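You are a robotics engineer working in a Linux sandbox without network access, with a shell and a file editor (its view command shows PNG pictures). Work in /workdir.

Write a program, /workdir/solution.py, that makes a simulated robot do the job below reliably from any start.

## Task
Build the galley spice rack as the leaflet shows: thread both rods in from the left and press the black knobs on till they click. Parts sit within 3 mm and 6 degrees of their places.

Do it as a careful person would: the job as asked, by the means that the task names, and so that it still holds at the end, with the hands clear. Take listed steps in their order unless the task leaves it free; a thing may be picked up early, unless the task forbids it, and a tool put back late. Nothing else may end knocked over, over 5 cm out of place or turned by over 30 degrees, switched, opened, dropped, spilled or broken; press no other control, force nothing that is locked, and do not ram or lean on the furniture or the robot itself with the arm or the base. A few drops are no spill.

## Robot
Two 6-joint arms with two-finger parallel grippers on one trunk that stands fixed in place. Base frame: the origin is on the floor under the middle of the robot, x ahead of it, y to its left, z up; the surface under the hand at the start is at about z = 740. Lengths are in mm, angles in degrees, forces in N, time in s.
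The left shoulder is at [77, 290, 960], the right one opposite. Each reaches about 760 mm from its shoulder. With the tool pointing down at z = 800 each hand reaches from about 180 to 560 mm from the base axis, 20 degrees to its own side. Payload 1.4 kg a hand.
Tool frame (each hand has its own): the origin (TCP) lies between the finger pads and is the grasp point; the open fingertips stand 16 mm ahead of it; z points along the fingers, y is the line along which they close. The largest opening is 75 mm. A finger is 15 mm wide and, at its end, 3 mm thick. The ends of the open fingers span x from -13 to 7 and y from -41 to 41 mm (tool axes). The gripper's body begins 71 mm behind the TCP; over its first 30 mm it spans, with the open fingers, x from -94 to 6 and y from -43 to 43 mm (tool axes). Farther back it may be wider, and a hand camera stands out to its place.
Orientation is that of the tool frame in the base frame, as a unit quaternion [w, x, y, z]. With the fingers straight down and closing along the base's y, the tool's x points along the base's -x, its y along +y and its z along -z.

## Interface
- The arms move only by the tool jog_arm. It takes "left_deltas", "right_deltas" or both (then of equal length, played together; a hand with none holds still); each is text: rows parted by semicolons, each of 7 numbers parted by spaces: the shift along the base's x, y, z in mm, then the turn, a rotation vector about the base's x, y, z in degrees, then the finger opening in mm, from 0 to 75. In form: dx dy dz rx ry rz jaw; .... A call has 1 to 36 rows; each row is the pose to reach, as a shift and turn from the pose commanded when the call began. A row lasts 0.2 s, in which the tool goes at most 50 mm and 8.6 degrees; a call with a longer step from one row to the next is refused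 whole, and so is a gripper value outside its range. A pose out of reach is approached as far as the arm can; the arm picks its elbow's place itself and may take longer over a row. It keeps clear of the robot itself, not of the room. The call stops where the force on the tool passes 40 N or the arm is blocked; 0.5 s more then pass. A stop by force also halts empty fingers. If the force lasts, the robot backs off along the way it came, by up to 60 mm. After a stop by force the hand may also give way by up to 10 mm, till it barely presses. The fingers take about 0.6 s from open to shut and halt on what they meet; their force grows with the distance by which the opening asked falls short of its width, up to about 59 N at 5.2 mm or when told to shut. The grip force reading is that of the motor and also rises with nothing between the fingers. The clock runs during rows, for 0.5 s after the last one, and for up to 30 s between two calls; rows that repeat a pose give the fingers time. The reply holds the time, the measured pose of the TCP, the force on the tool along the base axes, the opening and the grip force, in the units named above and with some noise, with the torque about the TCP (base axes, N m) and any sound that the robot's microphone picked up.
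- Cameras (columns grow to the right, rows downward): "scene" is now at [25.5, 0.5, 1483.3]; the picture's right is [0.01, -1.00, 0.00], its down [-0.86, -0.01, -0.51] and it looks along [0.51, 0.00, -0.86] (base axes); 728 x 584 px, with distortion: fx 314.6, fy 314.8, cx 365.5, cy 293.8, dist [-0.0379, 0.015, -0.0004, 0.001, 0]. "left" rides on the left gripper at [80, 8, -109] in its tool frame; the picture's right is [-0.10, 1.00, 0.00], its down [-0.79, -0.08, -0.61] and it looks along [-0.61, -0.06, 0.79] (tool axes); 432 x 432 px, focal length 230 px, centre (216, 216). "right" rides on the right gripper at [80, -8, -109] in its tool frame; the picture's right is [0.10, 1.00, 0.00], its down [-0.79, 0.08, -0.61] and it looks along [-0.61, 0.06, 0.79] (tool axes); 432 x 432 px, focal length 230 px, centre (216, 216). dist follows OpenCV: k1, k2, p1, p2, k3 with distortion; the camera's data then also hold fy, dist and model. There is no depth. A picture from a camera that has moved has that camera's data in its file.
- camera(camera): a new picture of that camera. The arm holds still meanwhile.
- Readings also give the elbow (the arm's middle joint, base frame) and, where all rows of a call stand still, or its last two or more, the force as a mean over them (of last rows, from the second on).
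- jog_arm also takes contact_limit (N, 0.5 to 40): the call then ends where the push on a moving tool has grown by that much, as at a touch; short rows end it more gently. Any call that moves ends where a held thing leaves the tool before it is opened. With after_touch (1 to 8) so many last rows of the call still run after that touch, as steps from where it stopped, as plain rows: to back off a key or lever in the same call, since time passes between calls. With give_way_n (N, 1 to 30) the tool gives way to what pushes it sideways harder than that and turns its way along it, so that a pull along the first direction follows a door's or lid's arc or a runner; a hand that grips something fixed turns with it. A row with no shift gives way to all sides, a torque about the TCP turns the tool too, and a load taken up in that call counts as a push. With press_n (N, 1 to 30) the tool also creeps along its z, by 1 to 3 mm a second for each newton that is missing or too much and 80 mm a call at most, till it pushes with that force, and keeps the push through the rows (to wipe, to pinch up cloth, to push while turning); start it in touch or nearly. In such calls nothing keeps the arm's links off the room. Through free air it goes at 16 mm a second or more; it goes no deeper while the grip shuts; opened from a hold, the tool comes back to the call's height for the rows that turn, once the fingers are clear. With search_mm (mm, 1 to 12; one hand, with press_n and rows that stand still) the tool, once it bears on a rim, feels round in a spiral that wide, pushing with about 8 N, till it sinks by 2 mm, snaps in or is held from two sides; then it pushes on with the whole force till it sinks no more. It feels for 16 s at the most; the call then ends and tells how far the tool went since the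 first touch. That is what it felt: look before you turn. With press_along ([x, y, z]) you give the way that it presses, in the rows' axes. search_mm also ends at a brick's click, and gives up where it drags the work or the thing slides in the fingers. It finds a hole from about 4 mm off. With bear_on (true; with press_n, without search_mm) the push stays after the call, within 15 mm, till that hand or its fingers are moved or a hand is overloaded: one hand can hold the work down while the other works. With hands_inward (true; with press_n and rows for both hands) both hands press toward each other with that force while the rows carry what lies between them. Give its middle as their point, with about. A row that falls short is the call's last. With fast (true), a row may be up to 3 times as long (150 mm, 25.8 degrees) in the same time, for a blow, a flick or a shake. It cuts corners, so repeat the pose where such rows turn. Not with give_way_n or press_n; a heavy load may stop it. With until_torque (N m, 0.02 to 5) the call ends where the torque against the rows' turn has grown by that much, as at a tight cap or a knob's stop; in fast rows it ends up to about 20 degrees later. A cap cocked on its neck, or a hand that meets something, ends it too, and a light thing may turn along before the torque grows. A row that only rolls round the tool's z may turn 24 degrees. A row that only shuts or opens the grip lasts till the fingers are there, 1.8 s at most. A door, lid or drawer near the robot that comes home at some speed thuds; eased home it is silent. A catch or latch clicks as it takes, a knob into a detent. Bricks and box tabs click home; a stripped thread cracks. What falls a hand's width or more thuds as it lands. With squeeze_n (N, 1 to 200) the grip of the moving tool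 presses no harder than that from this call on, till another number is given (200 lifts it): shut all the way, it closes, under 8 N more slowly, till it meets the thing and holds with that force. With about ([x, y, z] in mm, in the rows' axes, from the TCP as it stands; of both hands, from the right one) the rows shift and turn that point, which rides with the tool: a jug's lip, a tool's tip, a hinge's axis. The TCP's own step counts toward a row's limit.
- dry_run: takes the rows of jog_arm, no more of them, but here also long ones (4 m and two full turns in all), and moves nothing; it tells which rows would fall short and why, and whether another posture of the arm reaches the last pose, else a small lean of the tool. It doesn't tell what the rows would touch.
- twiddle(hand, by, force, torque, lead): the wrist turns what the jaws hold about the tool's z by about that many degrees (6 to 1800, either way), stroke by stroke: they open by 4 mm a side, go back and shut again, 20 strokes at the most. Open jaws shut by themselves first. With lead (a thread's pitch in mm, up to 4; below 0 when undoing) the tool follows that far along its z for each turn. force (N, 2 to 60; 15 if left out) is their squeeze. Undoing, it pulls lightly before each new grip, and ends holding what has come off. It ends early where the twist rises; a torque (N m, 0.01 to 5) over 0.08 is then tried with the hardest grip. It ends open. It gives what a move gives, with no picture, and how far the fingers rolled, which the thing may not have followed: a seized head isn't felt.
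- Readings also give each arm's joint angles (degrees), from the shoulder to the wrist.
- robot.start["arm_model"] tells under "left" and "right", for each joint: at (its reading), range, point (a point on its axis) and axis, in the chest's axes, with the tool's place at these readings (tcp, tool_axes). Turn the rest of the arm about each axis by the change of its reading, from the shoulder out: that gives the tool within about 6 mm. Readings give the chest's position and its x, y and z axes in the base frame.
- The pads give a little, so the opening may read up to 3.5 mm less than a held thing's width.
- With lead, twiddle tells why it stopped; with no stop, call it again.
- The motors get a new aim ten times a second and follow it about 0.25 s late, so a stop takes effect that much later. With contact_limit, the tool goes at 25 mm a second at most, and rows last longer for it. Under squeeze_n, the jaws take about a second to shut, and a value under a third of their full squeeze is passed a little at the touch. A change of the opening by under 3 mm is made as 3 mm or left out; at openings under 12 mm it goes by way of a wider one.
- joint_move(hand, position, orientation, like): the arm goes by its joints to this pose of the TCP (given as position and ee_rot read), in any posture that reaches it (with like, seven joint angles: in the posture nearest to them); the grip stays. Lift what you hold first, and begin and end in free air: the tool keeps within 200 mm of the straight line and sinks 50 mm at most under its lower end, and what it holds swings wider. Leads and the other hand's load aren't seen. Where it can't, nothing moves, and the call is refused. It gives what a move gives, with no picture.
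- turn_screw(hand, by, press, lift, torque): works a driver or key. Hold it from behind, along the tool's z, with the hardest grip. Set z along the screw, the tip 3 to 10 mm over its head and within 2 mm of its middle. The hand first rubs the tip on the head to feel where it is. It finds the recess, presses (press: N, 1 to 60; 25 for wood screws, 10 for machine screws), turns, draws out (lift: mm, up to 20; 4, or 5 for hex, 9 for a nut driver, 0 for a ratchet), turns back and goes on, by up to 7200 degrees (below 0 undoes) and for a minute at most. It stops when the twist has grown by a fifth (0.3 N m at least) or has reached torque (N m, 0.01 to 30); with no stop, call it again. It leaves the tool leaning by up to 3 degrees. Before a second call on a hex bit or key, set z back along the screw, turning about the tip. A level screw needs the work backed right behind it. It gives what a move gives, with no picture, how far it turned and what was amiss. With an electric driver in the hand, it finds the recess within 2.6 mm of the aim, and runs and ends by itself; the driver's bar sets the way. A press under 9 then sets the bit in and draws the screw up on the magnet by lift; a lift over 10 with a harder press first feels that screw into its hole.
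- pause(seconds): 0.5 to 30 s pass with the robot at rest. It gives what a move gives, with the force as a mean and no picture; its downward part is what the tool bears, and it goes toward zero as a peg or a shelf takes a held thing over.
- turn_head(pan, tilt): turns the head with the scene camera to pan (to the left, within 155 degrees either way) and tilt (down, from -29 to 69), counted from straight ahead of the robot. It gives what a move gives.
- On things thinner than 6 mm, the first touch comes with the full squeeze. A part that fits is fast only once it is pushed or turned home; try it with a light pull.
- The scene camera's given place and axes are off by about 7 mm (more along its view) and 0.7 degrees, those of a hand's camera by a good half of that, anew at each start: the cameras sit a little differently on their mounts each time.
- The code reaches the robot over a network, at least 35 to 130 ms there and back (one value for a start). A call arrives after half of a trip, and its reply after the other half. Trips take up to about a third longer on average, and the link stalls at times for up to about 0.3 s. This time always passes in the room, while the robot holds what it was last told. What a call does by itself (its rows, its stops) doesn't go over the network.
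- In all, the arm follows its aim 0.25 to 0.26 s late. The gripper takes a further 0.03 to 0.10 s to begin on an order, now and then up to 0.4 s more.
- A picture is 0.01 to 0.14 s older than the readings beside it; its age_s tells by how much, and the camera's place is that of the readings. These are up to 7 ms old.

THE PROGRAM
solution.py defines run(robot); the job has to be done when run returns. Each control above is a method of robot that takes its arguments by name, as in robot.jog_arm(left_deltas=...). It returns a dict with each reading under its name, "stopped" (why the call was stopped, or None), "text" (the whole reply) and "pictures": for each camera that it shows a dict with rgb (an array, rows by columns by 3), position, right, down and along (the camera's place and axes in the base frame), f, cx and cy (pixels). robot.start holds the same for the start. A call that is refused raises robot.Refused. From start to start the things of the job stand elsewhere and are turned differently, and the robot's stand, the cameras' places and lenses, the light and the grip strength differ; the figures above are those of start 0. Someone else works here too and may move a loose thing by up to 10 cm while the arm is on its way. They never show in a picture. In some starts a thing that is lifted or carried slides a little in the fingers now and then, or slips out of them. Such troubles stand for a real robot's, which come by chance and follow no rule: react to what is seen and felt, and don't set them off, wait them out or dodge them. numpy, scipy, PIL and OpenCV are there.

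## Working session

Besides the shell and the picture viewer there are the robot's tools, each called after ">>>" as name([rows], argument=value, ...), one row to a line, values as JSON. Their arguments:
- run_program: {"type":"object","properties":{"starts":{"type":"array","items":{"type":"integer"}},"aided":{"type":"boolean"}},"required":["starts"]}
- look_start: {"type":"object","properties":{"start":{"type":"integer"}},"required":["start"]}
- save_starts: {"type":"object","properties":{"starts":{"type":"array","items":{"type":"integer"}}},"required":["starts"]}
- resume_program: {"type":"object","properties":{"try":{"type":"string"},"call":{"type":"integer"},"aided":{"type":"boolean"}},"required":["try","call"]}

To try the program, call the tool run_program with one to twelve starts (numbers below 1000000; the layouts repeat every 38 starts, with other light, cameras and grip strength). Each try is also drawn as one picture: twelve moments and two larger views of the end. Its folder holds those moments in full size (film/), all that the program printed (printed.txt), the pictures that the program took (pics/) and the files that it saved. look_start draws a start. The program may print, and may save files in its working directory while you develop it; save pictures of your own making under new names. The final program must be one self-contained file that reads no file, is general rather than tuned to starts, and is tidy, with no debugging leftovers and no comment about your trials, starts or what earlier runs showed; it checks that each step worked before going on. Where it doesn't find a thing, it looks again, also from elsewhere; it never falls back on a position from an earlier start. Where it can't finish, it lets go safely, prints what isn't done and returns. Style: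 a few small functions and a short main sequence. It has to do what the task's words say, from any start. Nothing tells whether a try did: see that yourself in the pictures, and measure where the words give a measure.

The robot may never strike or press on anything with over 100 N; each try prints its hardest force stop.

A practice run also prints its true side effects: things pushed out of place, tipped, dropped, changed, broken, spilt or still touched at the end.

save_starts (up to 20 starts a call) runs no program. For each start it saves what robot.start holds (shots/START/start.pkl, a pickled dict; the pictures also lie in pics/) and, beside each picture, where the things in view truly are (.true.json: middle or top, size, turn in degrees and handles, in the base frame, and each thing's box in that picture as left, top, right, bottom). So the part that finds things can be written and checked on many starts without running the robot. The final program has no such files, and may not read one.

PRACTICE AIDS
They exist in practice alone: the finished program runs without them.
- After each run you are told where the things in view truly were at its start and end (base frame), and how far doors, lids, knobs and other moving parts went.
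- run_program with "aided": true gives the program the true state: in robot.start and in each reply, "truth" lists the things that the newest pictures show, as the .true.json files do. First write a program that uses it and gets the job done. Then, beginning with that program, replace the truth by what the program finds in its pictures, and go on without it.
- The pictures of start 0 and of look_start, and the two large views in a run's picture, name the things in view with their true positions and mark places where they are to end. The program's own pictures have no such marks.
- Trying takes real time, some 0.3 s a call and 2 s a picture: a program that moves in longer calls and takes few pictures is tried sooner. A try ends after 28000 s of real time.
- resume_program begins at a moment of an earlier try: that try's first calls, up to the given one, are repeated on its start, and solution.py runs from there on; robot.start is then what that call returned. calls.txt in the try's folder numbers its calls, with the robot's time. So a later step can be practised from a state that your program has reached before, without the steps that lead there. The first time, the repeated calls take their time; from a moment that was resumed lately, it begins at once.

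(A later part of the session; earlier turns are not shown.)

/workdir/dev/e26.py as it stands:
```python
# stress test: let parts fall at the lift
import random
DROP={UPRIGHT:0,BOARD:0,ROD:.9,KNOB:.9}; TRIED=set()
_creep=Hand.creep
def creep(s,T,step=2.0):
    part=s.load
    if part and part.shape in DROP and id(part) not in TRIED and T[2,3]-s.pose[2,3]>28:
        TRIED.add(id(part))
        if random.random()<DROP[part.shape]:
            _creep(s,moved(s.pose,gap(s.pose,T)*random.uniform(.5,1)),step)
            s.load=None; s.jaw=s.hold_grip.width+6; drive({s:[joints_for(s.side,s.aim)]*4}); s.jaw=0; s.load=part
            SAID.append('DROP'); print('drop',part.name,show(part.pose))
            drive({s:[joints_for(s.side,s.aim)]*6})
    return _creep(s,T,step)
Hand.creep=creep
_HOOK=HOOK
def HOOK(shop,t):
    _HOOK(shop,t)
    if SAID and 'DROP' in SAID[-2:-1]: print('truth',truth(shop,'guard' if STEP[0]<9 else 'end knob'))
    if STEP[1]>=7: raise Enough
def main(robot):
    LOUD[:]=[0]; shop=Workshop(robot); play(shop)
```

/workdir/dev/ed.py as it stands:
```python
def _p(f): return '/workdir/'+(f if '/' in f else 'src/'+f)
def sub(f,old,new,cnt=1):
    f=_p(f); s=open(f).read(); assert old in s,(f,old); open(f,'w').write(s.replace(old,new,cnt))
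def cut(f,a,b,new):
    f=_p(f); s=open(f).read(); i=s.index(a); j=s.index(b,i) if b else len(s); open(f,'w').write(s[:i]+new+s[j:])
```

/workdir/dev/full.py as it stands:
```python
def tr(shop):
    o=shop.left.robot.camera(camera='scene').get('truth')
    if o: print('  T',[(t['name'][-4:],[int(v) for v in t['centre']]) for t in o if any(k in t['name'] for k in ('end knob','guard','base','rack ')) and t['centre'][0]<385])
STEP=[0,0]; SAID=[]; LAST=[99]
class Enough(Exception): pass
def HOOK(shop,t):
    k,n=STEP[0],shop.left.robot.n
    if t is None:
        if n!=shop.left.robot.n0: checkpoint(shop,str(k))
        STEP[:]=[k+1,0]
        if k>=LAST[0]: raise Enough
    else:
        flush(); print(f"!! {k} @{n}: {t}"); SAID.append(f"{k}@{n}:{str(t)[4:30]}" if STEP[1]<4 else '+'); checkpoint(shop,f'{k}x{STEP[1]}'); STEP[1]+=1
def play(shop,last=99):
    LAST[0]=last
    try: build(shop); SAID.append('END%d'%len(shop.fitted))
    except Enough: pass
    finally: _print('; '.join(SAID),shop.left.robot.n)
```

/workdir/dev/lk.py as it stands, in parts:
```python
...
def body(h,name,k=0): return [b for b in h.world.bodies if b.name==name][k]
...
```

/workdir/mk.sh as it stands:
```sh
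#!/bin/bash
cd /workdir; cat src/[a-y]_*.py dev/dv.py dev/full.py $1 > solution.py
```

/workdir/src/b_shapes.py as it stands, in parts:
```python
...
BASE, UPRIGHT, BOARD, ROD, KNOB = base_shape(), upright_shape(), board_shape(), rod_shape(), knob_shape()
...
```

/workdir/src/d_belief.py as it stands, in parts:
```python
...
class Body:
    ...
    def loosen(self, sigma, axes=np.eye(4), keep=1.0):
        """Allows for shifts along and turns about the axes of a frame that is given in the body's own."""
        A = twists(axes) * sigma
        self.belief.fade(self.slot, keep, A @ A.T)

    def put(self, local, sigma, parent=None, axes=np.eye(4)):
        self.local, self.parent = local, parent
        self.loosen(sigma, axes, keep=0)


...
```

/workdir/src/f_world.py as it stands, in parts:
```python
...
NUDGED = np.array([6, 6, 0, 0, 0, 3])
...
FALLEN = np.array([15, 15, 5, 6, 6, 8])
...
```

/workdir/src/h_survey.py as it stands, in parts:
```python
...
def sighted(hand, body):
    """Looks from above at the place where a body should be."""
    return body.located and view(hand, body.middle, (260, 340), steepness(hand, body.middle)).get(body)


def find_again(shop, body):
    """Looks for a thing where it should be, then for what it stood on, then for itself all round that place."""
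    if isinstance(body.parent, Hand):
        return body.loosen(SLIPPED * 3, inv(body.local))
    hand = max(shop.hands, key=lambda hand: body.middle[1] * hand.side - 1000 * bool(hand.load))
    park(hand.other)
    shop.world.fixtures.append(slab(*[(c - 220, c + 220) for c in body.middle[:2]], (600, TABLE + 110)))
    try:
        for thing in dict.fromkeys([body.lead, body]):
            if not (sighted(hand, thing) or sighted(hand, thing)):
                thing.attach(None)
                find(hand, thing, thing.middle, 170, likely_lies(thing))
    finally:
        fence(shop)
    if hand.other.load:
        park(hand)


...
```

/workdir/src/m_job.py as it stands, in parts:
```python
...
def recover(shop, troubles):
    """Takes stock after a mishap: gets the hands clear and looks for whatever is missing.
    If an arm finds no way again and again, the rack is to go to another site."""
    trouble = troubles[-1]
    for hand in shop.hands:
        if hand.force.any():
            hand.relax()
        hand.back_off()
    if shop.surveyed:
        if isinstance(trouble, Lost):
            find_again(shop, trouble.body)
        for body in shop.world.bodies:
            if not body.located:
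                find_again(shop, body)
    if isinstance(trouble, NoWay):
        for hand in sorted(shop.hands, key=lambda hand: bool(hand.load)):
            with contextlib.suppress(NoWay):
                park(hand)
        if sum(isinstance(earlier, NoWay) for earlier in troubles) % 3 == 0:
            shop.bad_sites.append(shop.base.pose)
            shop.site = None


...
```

>>> run_program(starts=[17,18,19,20,21,22,23,24], aided=true)

```text
start 17: the program ran to its end; ended at 1912 s after 840 calls; force stops 0; side effects: none; picture: runs/085_start17/film.png
truly, at the start (base frame, mm): spice rack base middle [330.0, -90.0, 749.0], turned 100.0 degrees; rack upright middle [479.0, 76.0, 797.0], turned -91.0 degrees; rack upright middle [479.0, 24.0, 797.0], turned -91.0 degrees; rack upright middle [478.0, -28.0, 797.0], turned -91.0 degrees; rack back board middle [590.0, 100.0, 788.0], turned -99.0 degrees; guard rail rod middle [547.0, -315.0, 761.0], turned -82.0 degrees; guard rail rod middle [595.0, -308.0, 761.0], turned -82.0 degrees; rail end knob middle [386.0, -303.0, 750.0], turned 75.0 degrees; rail end knob middle [334.0, -339.0, 750.0], turned 117.0 degrees; battery gauge middle [430.0, 340.0, 759.0], turned -90.0 degrees; switch panel middle [470.0, 535.0, 765.0], turned -90.0 degrees; charging outlet middle [515.0, 350.0, 760.0], turned -90.0 degrees; power outlet middle [515.0, 280.0, 760.0], turned -90.0 degrees; dimmer unit middle [590.0, 350.0, 762.0], turned -90.0 degrees; dimmer knob middle [590.0, 280.0, 750.0], turned -90.0 degrees; upright holder middle [472.0, 24.0, 751.0], turned -91.0 degrees
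truly, at the end (base frame, mm): spice rack base middle [352.0, -12.0, 749.0], turned -90.0 degrees; rack upright middle [354.0, -112.0, 793.0], turned -90.0 degrees; rack upright middle [353.0, 87.0, 792.0], turned -89.0 degrees; rack upright middle [353.0, -12.0, 792.0], turned -90.0 degrees; rack back board middle [381.0, -12.0, 801.0], turned -90.0 degrees; guard rail rod middle [325.0, -16.0, 817.0], turned 0.0 degrees; guard rail rod middle [325.0, -14.0, 785.0], turned 0.0 degrees; rail end knob middle [325.0, -127.0, 785.0], turned -180.0 degrees; rail end knob middle [326.0, -128.0, 817.0], turned -176.0 degrees; battery gauge middle [430.0, 340.0, 759.0], turned -90.0 degrees; charging outlet middle [515.0, 350.0, 760.0], turned -90.0 degrees; switch panel middle [470.0, 535.0, 765.0], turned -90.0 degrees; power outlet middle [515.0, 280.0, 760.0], turned -90.0 degrees; rail rest middle [565.0, -311.0, 751.0], turned -80.0 degrees; dimmer unit middle [590.0, 350.0, 762.0], turned -90.0 degrees; dimmer knob middle [590.0, 280.0, 750.0], turned -90.0 degrees
1@205:upright doesn't go into it; 1@225:upright doesn't go into it; 1@239:upright doesn't go into it; 1@252:upright doesn't go into it; DROP; 5@411:rod is not where it was; DROP; 5@436:rod is not where it was; 7@548:rod is not where it was; DROP; 9@658:knob is not where it was; 10@723:knob is not where it was; DROP; 10@749:knob is not where it was; 10@784:knob is not where it was; END8 840

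start 18: the program ran to its end; ended at 1479 s after 692 calls; force stops 0; side effects: none; picture: runs/085_start18/film.png
truly, at the start (base frame, mm): spice rack base middle [369.0, -119.0, 749.0], turned 154.0 degrees; rack upright middle [454.0, 148.0, 797.0], turned -100.0 degrees; rack upright middle [445.0, 97.0, 797.0], turned -100.0 degrees; rack upright middle [435.0, 46.0, 797.0], turned -100.0 degrees; rack back board middle [582.0, -26.0, 788.0], turned -71.0 degrees; guard rail rod middle [560.0, -292.0, 761.0], turned -94.0 degrees; guard rail rod middle [608.0, -296.0, 761.0], turned -94.0 degrees; rail end knob middle [328.0, -294.0, 750.0], turned 98.0 degrees; rail end knob middle [378.0, -397.0, 750.0], turned 56.0 degrees; battery gauge middle [430.0, 290.0, 759.0], turned -90.0 degrees; switch panel middle [470.0, 485.0, 765.0], turned -90.0 degrees; charging outlet middle [515.0, 300.0, 760.0], turned -90.0 degrees; power outlet middle [515.0, 230.0, 760.0], turned -90.0 degrees; rail rest middle [584.0, -292.0, 751.0], turned -94.0 degrees; dimmer unit middle [590.0, 300.0, 762.0], turned -90.0 degrees; upright holder middle [438.0, 98.0, 751.0], turned -100.0 degrees
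truly, at the end (base frame, mm): spice rack base middle [319.0, -31.0, 749.0], turned -87.0 degrees; rack upright middle [325.0, -130.0, 793.0], turned -88.0 degrees; rack upright middle [316.0, 69.0, 793.0], turned -87.0 degrees; rack upright middle [320.0, -31.0, 792.0], turned -88.0 degrees; rack back board middle [348.0, -30.0, 801.0], turned -87.0 degrees; guard rail rod middle [293.0, -36.0, 817.0], turned 3.0 degrees; guard rail rod middle [293.0, -34.0, 785.0], turned 3.0 degrees; rail end knob middle [298.0, -149.0, 817.0], turned 160.0 degrees; rail end knob middle [298.0, -146.0, 785.0], turned 153.0 degrees; battery gauge middle [430.0, 290.0, 759.0], turned -90.0 degrees; switch panel middle [470.0, 485.0, 765.0], turned -90.0 degrees; charging outlet middle [515.0, 300.0, 760.0], turned -90.0 degrees; power outlet middle [515.0, 230.0, 760.0], turned -90.0 degrees; dimmer unit middle [590.0, 300.0, 762.0], turned -90.0 degrees; upright holder middle [437.0, 98.0, 751.0], turned -100.0 degrees; dimmer knob middle [590.0, 230.0, 750.0], turned -90.0 degrees
DROP; 5@291:rod is not where it was; 5@331:rod is not where it was; 7@415:rod is not where it was; DROP; 7@448:rod is not where it was; DROP; 9@556:knob is not where it was; DROP; 10@634:knob is not where it was; END8 692

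start 19: the program ran to its end; ended at 1382 s after 636 calls; force stops 0; side effects: none; picture: runs/085_start19/film.png
truly, at the start (base frame, mm): spice rack base middle [370.0, -44.0, 749.0], turned -90.0 degrees; rack upright middle [336.0, 233.0, 797.0], turned -62.0 degrees; rack upright middle [360.0, 188.0, 797.0], turned -62.0 degrees; rack upright middle [385.0, 142.0, 797.0], turned -62.0 degrees; rack back board middle [562.0, 180.0, 788.0], turned -117.0 degrees; guard rail rod middle [562.0, -178.0, 761.0], turned -110.0 degrees; guard rail rod middle [607.0, -194.0, 761.0], turned -110.0 degrees; rail end knob middle [320.0, -196.0, 750.0], turned 124.0 degrees; rail end knob middle [393.0, -207.0, 750.0], turned 86.0 degrees; upright holder middle [354.0, 184.0, 751.0], turned -62.0 degrees; back board holder middle [562.0, 180.0, 752.0], turned -117.0 degrees; rail rest middle [585.0, -184.0, 751.0], turned -110.0 degrees; power outlet middle [515.0, 380.0, 760.0], turned -90.0 degrees; battery gauge middle [430.0, 440.0, 759.0], turned -90.0 degrees; dimmer knob middle [590.0, 380.0, 750.0], turned -90.0 degrees
truly, at the end (base frame, mm): spice rack base middle [354.0, -53.0, 749.0], turned -89.0 degrees; rack upright middle [354.0, 47.0, 793.0], turned -89.0 degrees; rack upright middle [355.0, -53.0, 792.0], turned -89.0 degrees; rack upright middle [356.0, -152.0, 793.0], turned -90.0 degrees; rack back board middle [383.0, -52.0, 801.0], turned 91.0 degrees; guard rail rod middle [327.0, -55.0, 785.0], turned -179.0 degrees; guard rail rod middle [327.0, -55.0, 817.0], turned 1.0 degrees; rail end knob middle [328.0, -167.0, 785.0], turned -160.0 degrees; rail end knob middle [328.0, -167.0, 817.0], turned -1.0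 degrees; battery gauge middle [430.0, 440.0, 759.0], turned -90.0 degrees; upright holder middle [354.0, 184.0, 751.0], turned -62.0 degrees; power outlet middle [515.0, 380.0, 760.0], turned -90.0 degrees; charging outlet middle [515.0, 450.0, 760.0], turned -90.0 degrees; switch panel middle [470.0, 635.0, 765.0], turned -90.0 degrees; dimmer knob middle [590.0, 380.0, 750.0], turned -90.0 degrees; dimmer unit middle [590.0, 450.0, 762.0], turned -90.0 degrees
DROP; 1@88:knob is not where it was; DROP; 5@262:rod is not where it was; DROP; 5@288:rod is not where it was; 7@373:rod is not where it was; DROP; 9@481:knob is not where it was; 10@534:and can take the knob; END8 636

start 20: the program ran to its end; ended at 1970 s after 888 calls; force stops 0; side effects: none; picture: runs/085_start20/film.png
truly, at the start (base frame, mm): spice rack base middle [377.0, -36.0, 749.0], turned 9.0 degrees; rack upright middle [430.0, 230.0, 797.0], turned -124.0 degrees; rack upright middle [401.0, 187.0, 797.0], turned -124.0 degrees; rack upright middle [371.0, 145.0, 797.0], turned -124.0 degrees; rack back board middle [561.0, 153.0, 788.0], turned -103.0 degrees; guard rail rod middle [571.0, -133.0, 761.0], turned -88.0 degrees; guard rail rod middle [618.0, -131.0, 761.0], turned -88.0 degrees; rail end knob middle [464.0, -166.0, 750.0], turned 121.0 degrees; rail end knob middle [458.0, -266.0, 750.0], turned 122.0 degrees; battery gauge middle [430.0, 390.0, 759.0], turned -90.0 degrees; switch panel middle [470.0, 585.0, 765.0], turned -90.0 degrees; charging outlet middle [515.0, 400.0, 760.0], turned -90.0 degrees; power outlet middle [515.0, 330.0, 760.0], turned -90.0 degrees; upright holder middle [395.0, 191.0, 751.0], turned -124.0 degrees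; dimmer unit middle [590.0, 400.0, 762.0], turned -90.0 degrees; dimmer knob middle [590.0, 330.0, 750.0], turned -90.0 degrees
truly, at the end (base frame, mm): spice rack base middle [343.0, -65.0, 749.0], turned -85.0 degrees; rack upright middle [351.0, -165.0, 793.0], turned -86.0 degrees; rack upright middle [344.0, -65.0, 792.0], turned -86.0 degrees; rack upright middle [336.0, 34.0, 792.0], turned -85.0 degrees; rack back board middle [372.0, -63.0, 801.0], turned 94.0 degrees; guard rail rod middle [316.0, -69.0, 785.0], turned -176.0 degrees; guard rail rod middle [316.0, -69.0, 817.0], turned -176.0 degrees; rail end knob middle [324.0, -182.0, 785.0], turned 3.0 degrees; rail end knob middle [324.0, -182.0, 817.0], turned -176.0 degrees; battery gauge middle [430.0, 390.0, 759.0], turned -90.0 degrees; upright holder middle [394.0, 192.0, 751.0], turned -124.0 degrees; charging outlet middle [515.0, 400.0, 760.0], turned -90.0 degrees; power outlet middle [515.0, 330.0, 760.0], turned -90.0 degrees; switch panel middle [470.0, 585.0, 765.0], turned -90.0 degrees; dimmer unit middle [590.0, 400.0, 762.0], turned -90.0 degrees; dimmer knob middle [590.0, 330.0, 750.0], turned -90.0 degrees
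3@216:base is not where it was; DROP; 5@323:rod is not where it was; 5@373:base is not where it was; DROP; 7@508:rod is not where it was; 7@549:rod is not where it was; DROP; 10@694:knob is not where it was; 10@722:knob is not where it was; 10@778:knob doesn't snap on; 10@806:knob doesn't snap on; END8 888

start 21: the program ran to its end; ended at 1393 s after 649 calls; force stops 0; side effects: none; picture: runs/085_start21/film.png
truly, at the start (base frame, mm): spice rack base middle [488.0, -77.0, 749.0], turned 71.0 degrees; rack upright middle [513.0, 234.0, 797.0], turned -83.0 degrees; rack upright middle [519.0, 183.0, 797.0], turned -83.0 degrees; rack upright middle [525.0, 131.0, 797.0], turned -83.0 degrees; rack back board middle [624.0, 123.0, 788.0], turned -96.0 degrees; guard rail rod middle [633.0, -158.0, 761.0], turned -101.0 degrees; guard rail rod middle [680.0, -167.0, 761.0], turned -101.0 degrees; rail end knob middle [566.0, -280.0, 750.0], turned 128.0 degrees; rail end knob middle [425.0, -243.0, 750.0], turned 79.0 degrees; battery gauge middle [480.0, 390.0, 759.0], turned -90.0 degrees; switch panel middle [520.0, 585.0, 765.0], turned -90.0 degrees; charging outlet middle [565.0, 400.0, 760.0], turned -90.0 degrees; power outlet middle [565.0, 330.0, 760.0], turned -90.0 degrees; rail rest middle [657.0, -160.0, 751.0], turned -101.0 degrees; upright holder middle [512.0, 182.0, 751.0], turned -83.0 degrees; dimmer unit middle [640.0, 400.0, 762.0], turned -90.0 degrees
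truly, at the end (base frame, mm): spice rack base middle [320.0, -4.0, 749.0], turned -86.0 degrees; rack upright middle [328.0, -104.0, 793.0], turned -86.0 degrees; rack upright middle [321.0, -4.0, 792.0], turned -86.0 degrees; rack upright middle [313.0, 96.0, 792.0], turned -86.0 degrees; rack back board middle [349.0, -2.0, 801.0], turned -86.0 degrees; guard rail rod middle [293.0, -9.0, 785.0], turned -176.0 degrees; guard rail rod middle [293.0, -9.0, 817.0], turned 4.0 degrees; rail end knob middle [301.0, -121.0, 817.0], turned 5.0 degrees; rail end knob middle [301.0, -122.0, 785.0], turned -176.0 degrees; battery gauge middle [480.0, 390.0, 759.0], turned -90.0 degrees; charging outlet middle [565.0, 400.0, 760.0], turned -90.0 degrees; power outlet middle [565.0, 330.0, 760.0], turned -90.0 degrees; upright holder middle [511.0, 181.0, 751.0], turned -83.0 degrees; switch panel middle [520.0, 585.0, 765.0], turned -90.0 degrees; dimmer unit middle [640.0, 400.0, 762.0], turned -90.0 degrees
1@161:upright doesn't go into it; 3@247:upright doesn't go into it; DROP; 7@388:rod is not where it was; DROP; 9@497:knob is not where it was; 9@509:knob is not where it was; DROP; 10@582:knob is not where it was; END8 649

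start 22: the program ran to its end; ended at 1561 s after 685 calls; force stops 0; side effects: none; picture: runs/085_start22/film.png
truly, at the start (base frame, mm): spice rack base middle [437.0, 46.0, 749.0], turned 31.0 degrees; rack upright middle [535.0, 294.0, 797.0], turned -120.0 degrees; rack upright middle [509.0, 249.0, 797.0], turned -120.0 degrees; rack upright middle [483.0, 204.0, 797.0], turned -120.0 degrees; rack back board middle [636.0, 236.0, 788.0], turned -104.0 degrees; guard rail rod middle [658.0, -58.0, 761.0], turned -104.0 degrees; guard rail rod middle [705.0, -69.0, 761.0], turned -104.0 degrees; rail end knob middle [559.0, -110.0, 750.0], turned 129.0 degrees; rail end knob middle [474.0, -240.0, 750.0], turned 103.0 degrees; battery gauge middle [530.0, 490.0, 759.0], turned -90.0 degrees; upright holder middle [503.0, 253.0, 751.0], turned -120.0 degrees; charging outlet middle [615.0, 500.0, 760.0], turned -90.0 degrees
truly, at the end (base frame, mm): spice rack base middle [315.0, -9.0, 749.0], turned -89.0 degrees; rack upright middle [314.0, 91.0, 793.0], turned -89.0 degrees; rack upright middle [318.0, -108.0, 793.0], turned -89.0 degrees; rack upright middle [317.0, -9.0, 792.0], turned -89.0 degrees; rack back board middle [345.0, -8.0, 801.0], turned -89.0 degrees; guard rail rod middle [288.0, -11.0, 785.0], turned -179.0 degrees; guard rail rod middle [288.0, -13.0, 817.0], turned -179.0 degrees; rail end knob middle [291.0, -126.0, 817.0], turned -179.0 degrees; rail end knob middle [291.0, -124.0, 785.0], turned -179.0 degrees; upright holder middle [503.0, 253.0, 751.0], turned -120.0 degrees; battery gauge middle [530.0, 490.0, 759.0], turned -90.0 degrees; power outlet middle [615.0, 430.0, 760.0], turned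 -90.0 degrees; charging outlet middle [615.0, 500.0, 760.0], turned -90.0 degrees
1@157:upright doesn't go into it; DROP; 5@304:rod is not where it was; DROP; 9@512:knob is not where it was; DROP; 10@599:knob is not where it was; END8 685

start 23: the program ran to its end; ended at 1279 s after 527 calls; force stops 0; side effects: none; picture: runs/085_start23/film.png
truly, at the start (base frame, mm): spice rack base middle [364.0, 44.0, 749.0], turned 7.0 degrees; rack upright middle [376.0, 278.0, 797.0], turned -65.0 degrees; rack upright middle [398.0, 231.0, 797.0], turned -65.0 degrees; rack upright middle [420.0, 184.0, 797.0], turned -65.0 degrees; rack back board middle [556.0, 221.0, 788.0], turned -98.0 degrees; guard rail rod middle [557.0, -102.0, 761.0], turned -79.0 degrees; guard rail rod middle [604.0, -93.0, 761.0], turned -79.0 degrees; rail end knob middle [430.0, -109.0, 750.0], turned 59.0 degrees; rail end knob middle [381.0, -232.0, 750.0], turned 74.0 degrees; upright holder middle [391.0, 228.0, 751.0], turned -65.0 degrees; back board holder middle [556.0, 221.0, 752.0], turned -98.0 degrees; battery gauge middle [480.0, 440.0, 759.0], turned -90.0 degrees; power outlet middle [565.0, 380.0, 760.0], turned -90.0 degrees
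truly, at the end (base frame, mm): spice rack base middle [328.0, 4.0, 749.0], turned -79.0 degrees; rack upright middle [311.0, 102.0, 793.0], turned -79.0 degrees; rack upright middle [348.0, -94.0, 792.0], turned -79.0 degrees; rack upright middle [329.0, 4.0, 792.0], turned -79.0 degrees; rack back board middle [357.0, 9.0, 801.0], turned -80.0 degrees; guard rail rod middle [302.0, -4.0, 785.0], turned -169.0 degrees; guard rail rod middle [608.0, -84.0, 761.0], turned 15.0 degrees; rail end knob middle [430.0, -109.0, 750.0], turned 59.0 degrees; rail end knob middle [381.0, -232.0, 750.0], turned 74.0 degrees; rail rest middle [586.0, -96.0, 751.0], turned -75.0 degrees; upright holder middle [391.0, 228.0, 751.0], turned -65.0 degrees; battery gauge middle [480.0, 440.0, 759.0], turned -90.0 degrees; leaflet middle [817.0, 18.0, 873.0], turned -94.0 degrees; back board holder middle [555.0, 221.0, 752.0], turned -96.0 degrees; power outlet middle [565.0, 380.0, 760.0], turned -90.0 degrees; charging outlet middle [565.0, 450.0, 760.0], turned -90.0 degrees
1@131:base is not where it was; 1@151:upright doesn't go into it; 3@213:base is not where it was; DROP; 5@294:rod is not where it was; DROP; 5@323:rod is not where it was; 7@412:rod is not where it was; 7@419:rod is not where it was; 7@444:rod is not where it was; 7@471:rod is not where it was; +; +; + 527

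start 24: the program ran to its end; ended at 1213 s after 557 calls; force stops 0; side effects: none; picture: runs/085_start24/film.png
truly, at the start (base frame, mm): spice rack base middle [440.0, -15.0, 749.0], turned -167.0 degrees; rack upright middle [522.0, 239.0, 797.0], turned -127.0 degrees; rack upright middle [490.0, 198.0, 797.0], turned -127.0 degrees; rack upright middle [459.0, 156.0, 797.0], turned -127.0 degrees; rack back board middle [622.0, 105.0, 788.0], turned -93.0 degrees; guard rail rod middle [611.0, -165.0, 761.0], turned -94.0 degrees; guard rail rod middle [659.0, -169.0, 761.0], turned -94.0 degrees; rail end knob middle [495.0, -147.0, 750.0], turned 78.0 degrees; rail end knob middle [395.0, -158.0, 750.0], turned 53.0 degrees; battery gauge middle [480.0, 440.0, 759.0], turned -90.0 degrees; rail rest middle [635.0, -165.0, 751.0], turned -94.0 degrees; charging outlet middle [565.0, 450.0, 760.0], turned -90.0 degrees; switch panel middle [520.0, 635.0, 765.0], turned -90.0 degrees; power outlet middle [565.0, 380.0, 760.0], turned -90.0 degrees; upright holder middle [485.0, 202.0, 751.0], turned -127.0 degrees; dimmer unit middle [640.0, 450.0, 762.0], turned -90.0 degrees
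truly, at the end (base frame, mm): spice rack base middle [312.0, 0.0, 749.0], turned -90.0 degrees; rack upright middle [312.0, 99.0, 793.0], turned -89.0 degrees; rack upright middle [313.0, 0.0, 792.0], turned -90.0 degrees; rack upright middle [314.0, -100.0, 792.0], turned -90.0 degrees; rack back board middle [341.0, 0.0, 801.0], turned -90.0 degrees; guard rail rod middle [285.0, -3.0, 785.0], turned -180.0 degrees; guard rail rod middle [675.0, -182.0, 761.0], turned 164.0 degrees; rail end knob middle [495.0, -147.0, 750.0], turned 78.0 degrees; rail end knob middle [395.0, -158.0, 750.0], turned 53.0 degrees; rail rest middle [653.0, -174.0, 751.0], turned -106.0 degrees; leaflet middle [820.0, 27.0, 873.0], turned -92.0 degrees; back board holder middle [646.0, 106.0, 752.0], turned -88.0 degrees; battery gauge middle [480.0, 440.0, 759.0], turned -90.0 degrees; upright holder middle [484.0, 202.0, 751.0], turned -127.0 degrees; power outlet middle [565.0, 380.0, 760.0], turned -90.0 degrees; charging outlet middle [565.0, 450.0, 760.0], turned -90.0 degrees
1@81:base is not where it was; 1@175:upright doesn't go into it; 4@283:back board doesn't go home; DROP; 5@318:rod is not where it was; 5@348:rod is not where it was; DROP; 5@377:rod is not where it was; 7@497:rod is not where it was; 7@514:rod is not where it was; 7@521:rod is not where it was; 7@529:rod is not where it was; +; +; + 557
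```

```bash
cd /workdir && for s in 23 24; do echo "## $s"; awk '/^drop/{f=1} f' runs/085_start$s/log.txt | grep -v "^==" | sed -e 's/  */ /g' | grep -E "^(drop|truth|!!| search|\[take|\[poise)" | cut -c1-150 | head -34; done
```

```text
## 23
drop rod [554.12 -99.59 774.9 -0.19 1.86 -79.29]
!! 5 @294: the rod is not where it was
truth [([554.0, -98.0, 761.0], -170.0, 90), ([601.0, -93.0, 761.0], 10.0, 90)]
 search rod[((0.53), (0.63), 66), ((0.53), (0.63), 67), ((0.52), (0.62), 69), ((0.51), (0.6), 66)]
[take rod left 23.61 1 [-96. -3.46 6. 10.45 145.55 39. ]]
drop rod [602.57 -89. 782.94 -0.42 2.11 -79.64]
!! 5 @323: the rod is not where it was
truth [([551.0, -99.0, 761.0], -171.0, 90), ([598.0, -88.0, 761.0], 9.0, 90)]
 search rod[((0.56), (0.64), 81), ((0.52), (0.62), 67), ((0.52), (0.6), 83), ((0.51), (0.59), 77)]
[take rod left 26.37 1 [-94.07 -3.86 6.69 5.64 159.78 42.81]]
truth [([287.0, 76.0, 785.0], -169.0, 90), ([597.0, -88.0, 761.0], 9.0, 90)]
truth [([302.0, -4.0, 785.0], -169.0, 90), ([597.0, -88.0, 761.0], 9.0, 90)]
[take rod right -999.62 1 [ 30. 0. 8. 0. 180. 0.]] [take rod right -39.97 0 [ 30. -2.98 11.11 -165. 0. 0. ]]
!! 7 @412: the rod is not where it was
[take rod left -999.04 1 [-92. 0. 8. 0. 180. 0.]] [take rod right -39.78 0 [ 30. -2.98 11.11 -165. 0. 0. ]]
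!! 7 @419: the rod is not where it was
[take rod left -999.34 1 [ 0. -0. 8. -180. 0. 0.]] [take rod right -39.89 0 [ 30. -2.98 11.11 0. 178.46 23.49]]
[poise 8 [ 3.2 -0.7 -2. ]]
!! 7 @444: the rod is not where it was
[take rod right -999.66 1 [ 48. -0. 8. -180. 0. 0.]] [take rod right -40.03 0 [ 30. -2.98 11.11 0. 178.46 23.49]]
[poise 8 [ 0.3 -0.3 -1.6]]
!! 7 @471: the rod is not where it was
[take rod right -999.44 1 [ 30. 0. 8. 0. 180. 0.]] [take rod left -27.1 1 [-96. 0. 6.93 0. 150. 0. ]]
!! 7 @485: the rod is not where it was
[take rod right -999.35 1 [ 30. 0. 8. 0. 180. 0.]] [take rod right -39.65 0 [ 30. -2.98 11.11 0. 178.46 23.49]]
!! 7 @505: the rod is not where it was
 search rod[]
 search rod[((0.31), (0.36), 98), ((0.3), (0.36), 95), ((0.24), (0.43), 86), ((0.23), (0.41), 91)]
 search rod[((0.41), (0.58), 61), ((0.39), (0.54), 63), ((0.38), (0.58), 59), ((0.38), (0.5), 72)]
[take rod left -999.36 1 [ 0. -0. 8. -180. 0. 0.]] [take rod left -999.44 1 [ 48. 0. 8. 0. 180. 0.]]
!! 7 @527: no hand can take the rod
## 24
drop rod [ 613.46 -164.47 797.52 -0.16 0.08 -94.11]
!! 5 @318: the rod is not where it was
truth [([611.0, -166.0, 761.0], 175.0, 90), ([659.0, -169.0, 761.0], -5.0, 90)]
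 search rod[((0.24), (0.3), 83), ((0.23), (0.3), 79), ((0.23), (0.29), 79), ((0.23), (0.28), 86)]
 search rod[((0.34), (0.48), 88), ((0.34), (0.47), 90), ((0.33), (0.46), 85), ((0.33), (0.46), 84)]
[take rod left 21.17 1 [-96. -4.9 4.9 15.54 140. 57.99]]
[poise 9 [-2.6 2.3 -4. ]]
!! 5 @348: the rod is not where it was
 search rod[((0.21), (0.38), 77), ((0.18), (0.3), 60), ((0.1), (0.28), 45)]
 search rod[((0.38), (0.48), 71), ((0.34), (0.47), 61), ((0.31), (0.42), 62), ((0.28), (0.37), 84)]
[take rod right 17.86 0 [ 95.66 -1.46 5.46 -153.31 -8.36 63.5 ]]
drop rod [ 679.7 -181.34 793.18 -0.45 0.3 -106.03]
!! 5 @377: the rod is not where it was
truth [([649.0, -152.0, 764.0], -3.0, 88), ([676.0, -182.0, 761.0], 164.0, 90)]
 search rod[((0.39), (0.47), 76), ((0.39), (0.53), 40), ((0.39), (0.54), 38), ((0.37), (0.47), 49)]
[take rod right 21.2 0 [ 53.66 -2.83 4.9 -140. -15.54 57.99]]
truth [([284.0, 78.0, 785.0], -180.0, 90), ([675.0, -182.0, 761.0], 164.0, 90)]
truth [([285.0, -3.0, 785.0], -180.0, 90), ([675.0, -182.0, 761.0], 164.0, 90)]
[take rod right 16.61 0 [ 50.07 -5.46 5.46 8.36 -153.31 -63.5 ]]
!! 7 @497: the rod is not where it was
 search rod[((0.31), (0.42), 54), ((0.31), (0.4), 57), ((0.23), (0.3), 58), ((0.23), (0.29), 58)]
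[take rod right 18.18 0 [ 95.66 -1.46 5.46 -153.31 -8.36 63.5 ]]
!! 7 @514: the rod is not where it was
[take rod right 18.58 0 [ 95.66 -1.46 5.46 -153.31 -8.36 63.5 ]]
!! 7 @521: the rod is not where it was
[take rod right 17.56 0 [ 95.66 -1.46 5.46 -153.31 -8.36 63.5 ]]
!! 7 @529: the rod is not where it was
[take rod right 17.78 0 [ 95.66 -1.46 5.46 -153.31 -8.36 63.5 ]]
!! 7 @541: the rod is not where it was
[take rod right 17.52 0 [ 95.66 -1.46 5.46 -153.31 -8.36 63.5 ]]
!! 7 @548: the rod is not where it was
[take rod right 18.88 0 [ 53.66 -4.9 2.83 -112.74 -26.96 46.7 ]]
!! 7 @557: the rod is not where it was
```

```bash
cd /workdir && cat > /tmp/p.py <<'EOF'
exec(open('dev/ed.py').read())
sub('src/h_survey.py','''def find_again(shop, body):''','''def back_in_groove(hand, body):
    """Whether it is a rod that was lost over its rest and is seen, twice, to lie in its groove again."""
    (rest, groove), last = body.seat, body.pose
    if body.shape is ROD and np.linalg.norm((rest.pose @ groove - last)[:2, 3]) < 45:
        rest.loosen(NUDGED)
        body.put(groove, [8, 0.7, 0.3, 0, 0.2, 0.4], rest)
        if sighted(hand, body) and sighted(hand, body):
            return True
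        body.put(last, FALLEN)
    return False


def find_again(shop, body):''')
sub('src/h_survey.py','if not (sighted(hand, thing) or sighted(hand, thing)):','if not (sighted(hand, thing) or sighted(hand, thing) or back_in_groove(hand, thing)):')
sub('src/m_job.py','''    """Takes stock after a mishap: gets the hands clear and looks for whatever is missing.
''','''    """Takes stock after a mishap: gets the hands clear and looks for whatever is missing, anew if it is missed thrice.
''')
sub('src/m_job.py','''            find_again(shop, trouble.body)
''','''            trouble.body.found &= sum(getattr(earlier, "body", None) is trouble.body for earlier in troubles) % 3 > 0
            find_again(shop, trouble.body)
''')
EOF
python3 /tmp/p.py; for s in 17 19 20; do echo "## $s"; awk '/^drop/{f=1} f' runs/085_start$s/log.txt | grep -v "^==" | sed -e 's/  */ /g' | grep -E "^(drop knob|truth|!! (9|10)| search knob|\[take knob|\[regrip)" | tail -19| cut -c1-130; done
```

```text
## 17
drop knob [ 386.66 -300.08 786.05 -0.17 -0.1 75.75]
!! 9 @658: the knob is not where it was
truth [([386.0, -298.0, 750.0], 74.0, 90), ([330.0, -337.0, 750.0], 117.0, 90)]
 search knob[((0.57), (0.9), 17), ((0.57), (0.89), 17), ((0.56), (0.89), 17), ((0.55), (0.87), 17)]
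[take knob right 25.39 1 [ -7.82 0. 11.8 171.67 -0. 54.13]]
truth [([324.0, -122.0, 785.0], 179.0, 90), ([330.0, -337.0, 750.0], 117.0, 90)]
[take knob right 21.6 1 [ -6.67 0. 10.16 171.67 -0. 54.13]]
!! 10 @723: the knob is not where it was
 search knob[((0.68), (0.88), 34), ((0.68), (0.88), 34), ((0.68), (0.88), 33), ((0.67), (0.87), 34)]
[take knob right 23.16 1 [ -6.67 0. 10.16 171.67 -0. 54.13]]
drop knob [ 291.3 -245.8 794.59 -0.19 -0.1 113.13]
!! 10 @749: the knob is not where it was
truth [([324.0, -122.0, 785.0], 179.0, 90), ([296.0, -245.0, 750.0], -69.0, 0)]
 search knob[((0.46), (0.88), 11), ((0.45), (0.87), 11), ((0.38), (0.78), 9), ((0.28), (0.42), 21)]
[take knob left -32.04 0 [-9.83 6.88 -0. 82.39 42.89 42.89]]
[regrip -1000.0]
!! 10 @784: the knob is not where it was
 search knob[((0.51), (0.83), 16), ((0.5), (0.81), 16), ((0.49), (0.8), 16), ((0.45), (0.72), 16)]
[take knob right 20.51 1 [ -9.31 0. 10.94 0. 155. 0. ]]
## 19
truth [([562.0, -178.0, 761.0], -110.0, 90), ([607.0, -194.0, 761.0], -110.0, 90)]
truth [([562.0, -178.0, 761.0], -110.0, 90), ([607.0, -194.0, 761.0], -110.0, 90)]
truth [([541.0, -169.0, 755.0], -9.0, 96), ([605.0, -193.0, 761.0], 161.0, 90)]
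truth [([541.0, -169.0, 755.0], -7.0, 96), ([604.0, -194.0, 761.0], 159.0, 90)]
truth [([328.0, 39.0, 785.0], -180.0, 90), ([604.0, -195.0, 761.0], 159.0, 90)]
truth [([328.0, -43.0, 785.0], 180.0, 90), ([604.0, -195.0, 761.0], 159.0, 90)]
[regrip -1000.0]
[take knob right 26.07 1 [ -7.82 0. 11.8 171.67 -0. 54.13]]
drop knob [ 383.45 -214.35 795.36 0.54 0.49 83.44]
!! 9 @481: the knob is not where it was
truth [([324.0, -196.0, 750.0], 124.0, 90), ([341.0, -169.0, 750.0], 91.0, 90)]
 search knob[((0.41), (0.58), 24), ((0.4), (0.58), 23), ((0.39), (0.55), 24), ((0.31), (0.45), 22)]
[take knob right 19.73 1 [-10.67 0. 10.16 171.67 -0. 54.13]]
truth [([329.0, -163.0, 785.0], 166.0, 90), ([342.0, -176.0, 750.0], 91.0, 90)]
[take knob left -999.61 1 [ 9.83 0. 6.88 -0. -125. -0. ]] [take knob right -999.49 1 [ -9.83 0. 6.88 159.66 -0. 83.11]]
!! 10 @534: no hand can take the knob
 search knob[((0.46), (0.77), 15), ((0.46), (0.76), 15), ((0.45), (0.73), 16), ((0.42), (0.7), 15)]
[take knob right -33.47 0 [ -0. -5.07 10.88 -113.44 -113.44 -25.15]]
[regrip -10.23] [take knob right 25.95 1 [ -7.82 -8.34 8.34 -129.84 16.96 -40.94]]
## 20
truth [([570.0, -133.0, 761.0], -178.0, 90), ([618.0, -131.0, 761.0], 2.0, 90)]
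[regrip -1000.0]
truth [([313.0, -49.0, 785.0], -178.0, 90), ([618.0, -130.0, 761.0], -178.0, 90)]
[regrip 25.24]
[regrip 34]
[take knob right 23.14 1 [ -5.68 0. 12.63 175.73 -0. 38.96]]
[take knob right 20.67 1 [ -5.68 0. 12.63 175.73 -0. 38.96]]
drop knob [ 438.67 -282.08 792.43 -0.49 -0.6 120.36]
!! 10 @694: the knob is not where it was
truth [([320.0, -169.0, 785.0], 9.0, 90), ([461.0, -273.0, 750.0], 119.0, 180)]
 search knob[((0.47), (0.92), 10), ((0.45), (0.91), 10), ((0.44), (0.88), 10), ((0.33), (0.5), 19)]
[take knob right -32.58 0 [-9.83 4.87 -4.87 41.42 52.06 21.56]]
[regrip 28.84]
!! 10 @722: the knob is not where it was
 search knob[((0.59), (0.93), 18), ((0.59), (0.94), 17), ((0.58), (0.93), 17), ((0.58), (0.9), 18)]
[take knob right 25.48 1 [ -7.82 0. 11.8 171.67 -0. 54.13]]
!! 10 @778: the knob doesn't snap on
!! 10 @806: the knob doesn't snap on
[regrip -1000.0] [take knob right 25.72 1 [ -7.82 0. 11.8 171.67 -0. 54.13]]
```

```bash
cd /workdir && sed -i 's/DROP={UPRIGHT:0,BOARD:0,ROD:.9,KNOB:.9}/DROP={UPRIGHT:.35,BOARD:.5,ROD:.9,KNOB:.2}/; s/print(.truth.,truth(shop,.*$/print("truth",truth(shop,"rack " if STEP[0]<5 else "guard" if STEP[0]<9 else "end knob"))/; s/STEP\[1\]>=7/STEP[1]>=9/' dev/e26.py && tail -7 dev/e26.py && ./mk.sh dev/e26.py
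```

```text
_HOOK=HOOK
def HOOK(shop,t):
    _HOOK(shop,t)
    if SAID and 'DROP' in SAID[-2:-1]: print("truth",truth(shop,"rack " if STEP[0]<5 else "guard" if STEP[0]<9 else "end knob"))
    if STEP[1]>=9: raise Enough
def main(robot):
    LOUD[:]=[0]; shop=Workshop(robot); play(shop)
```

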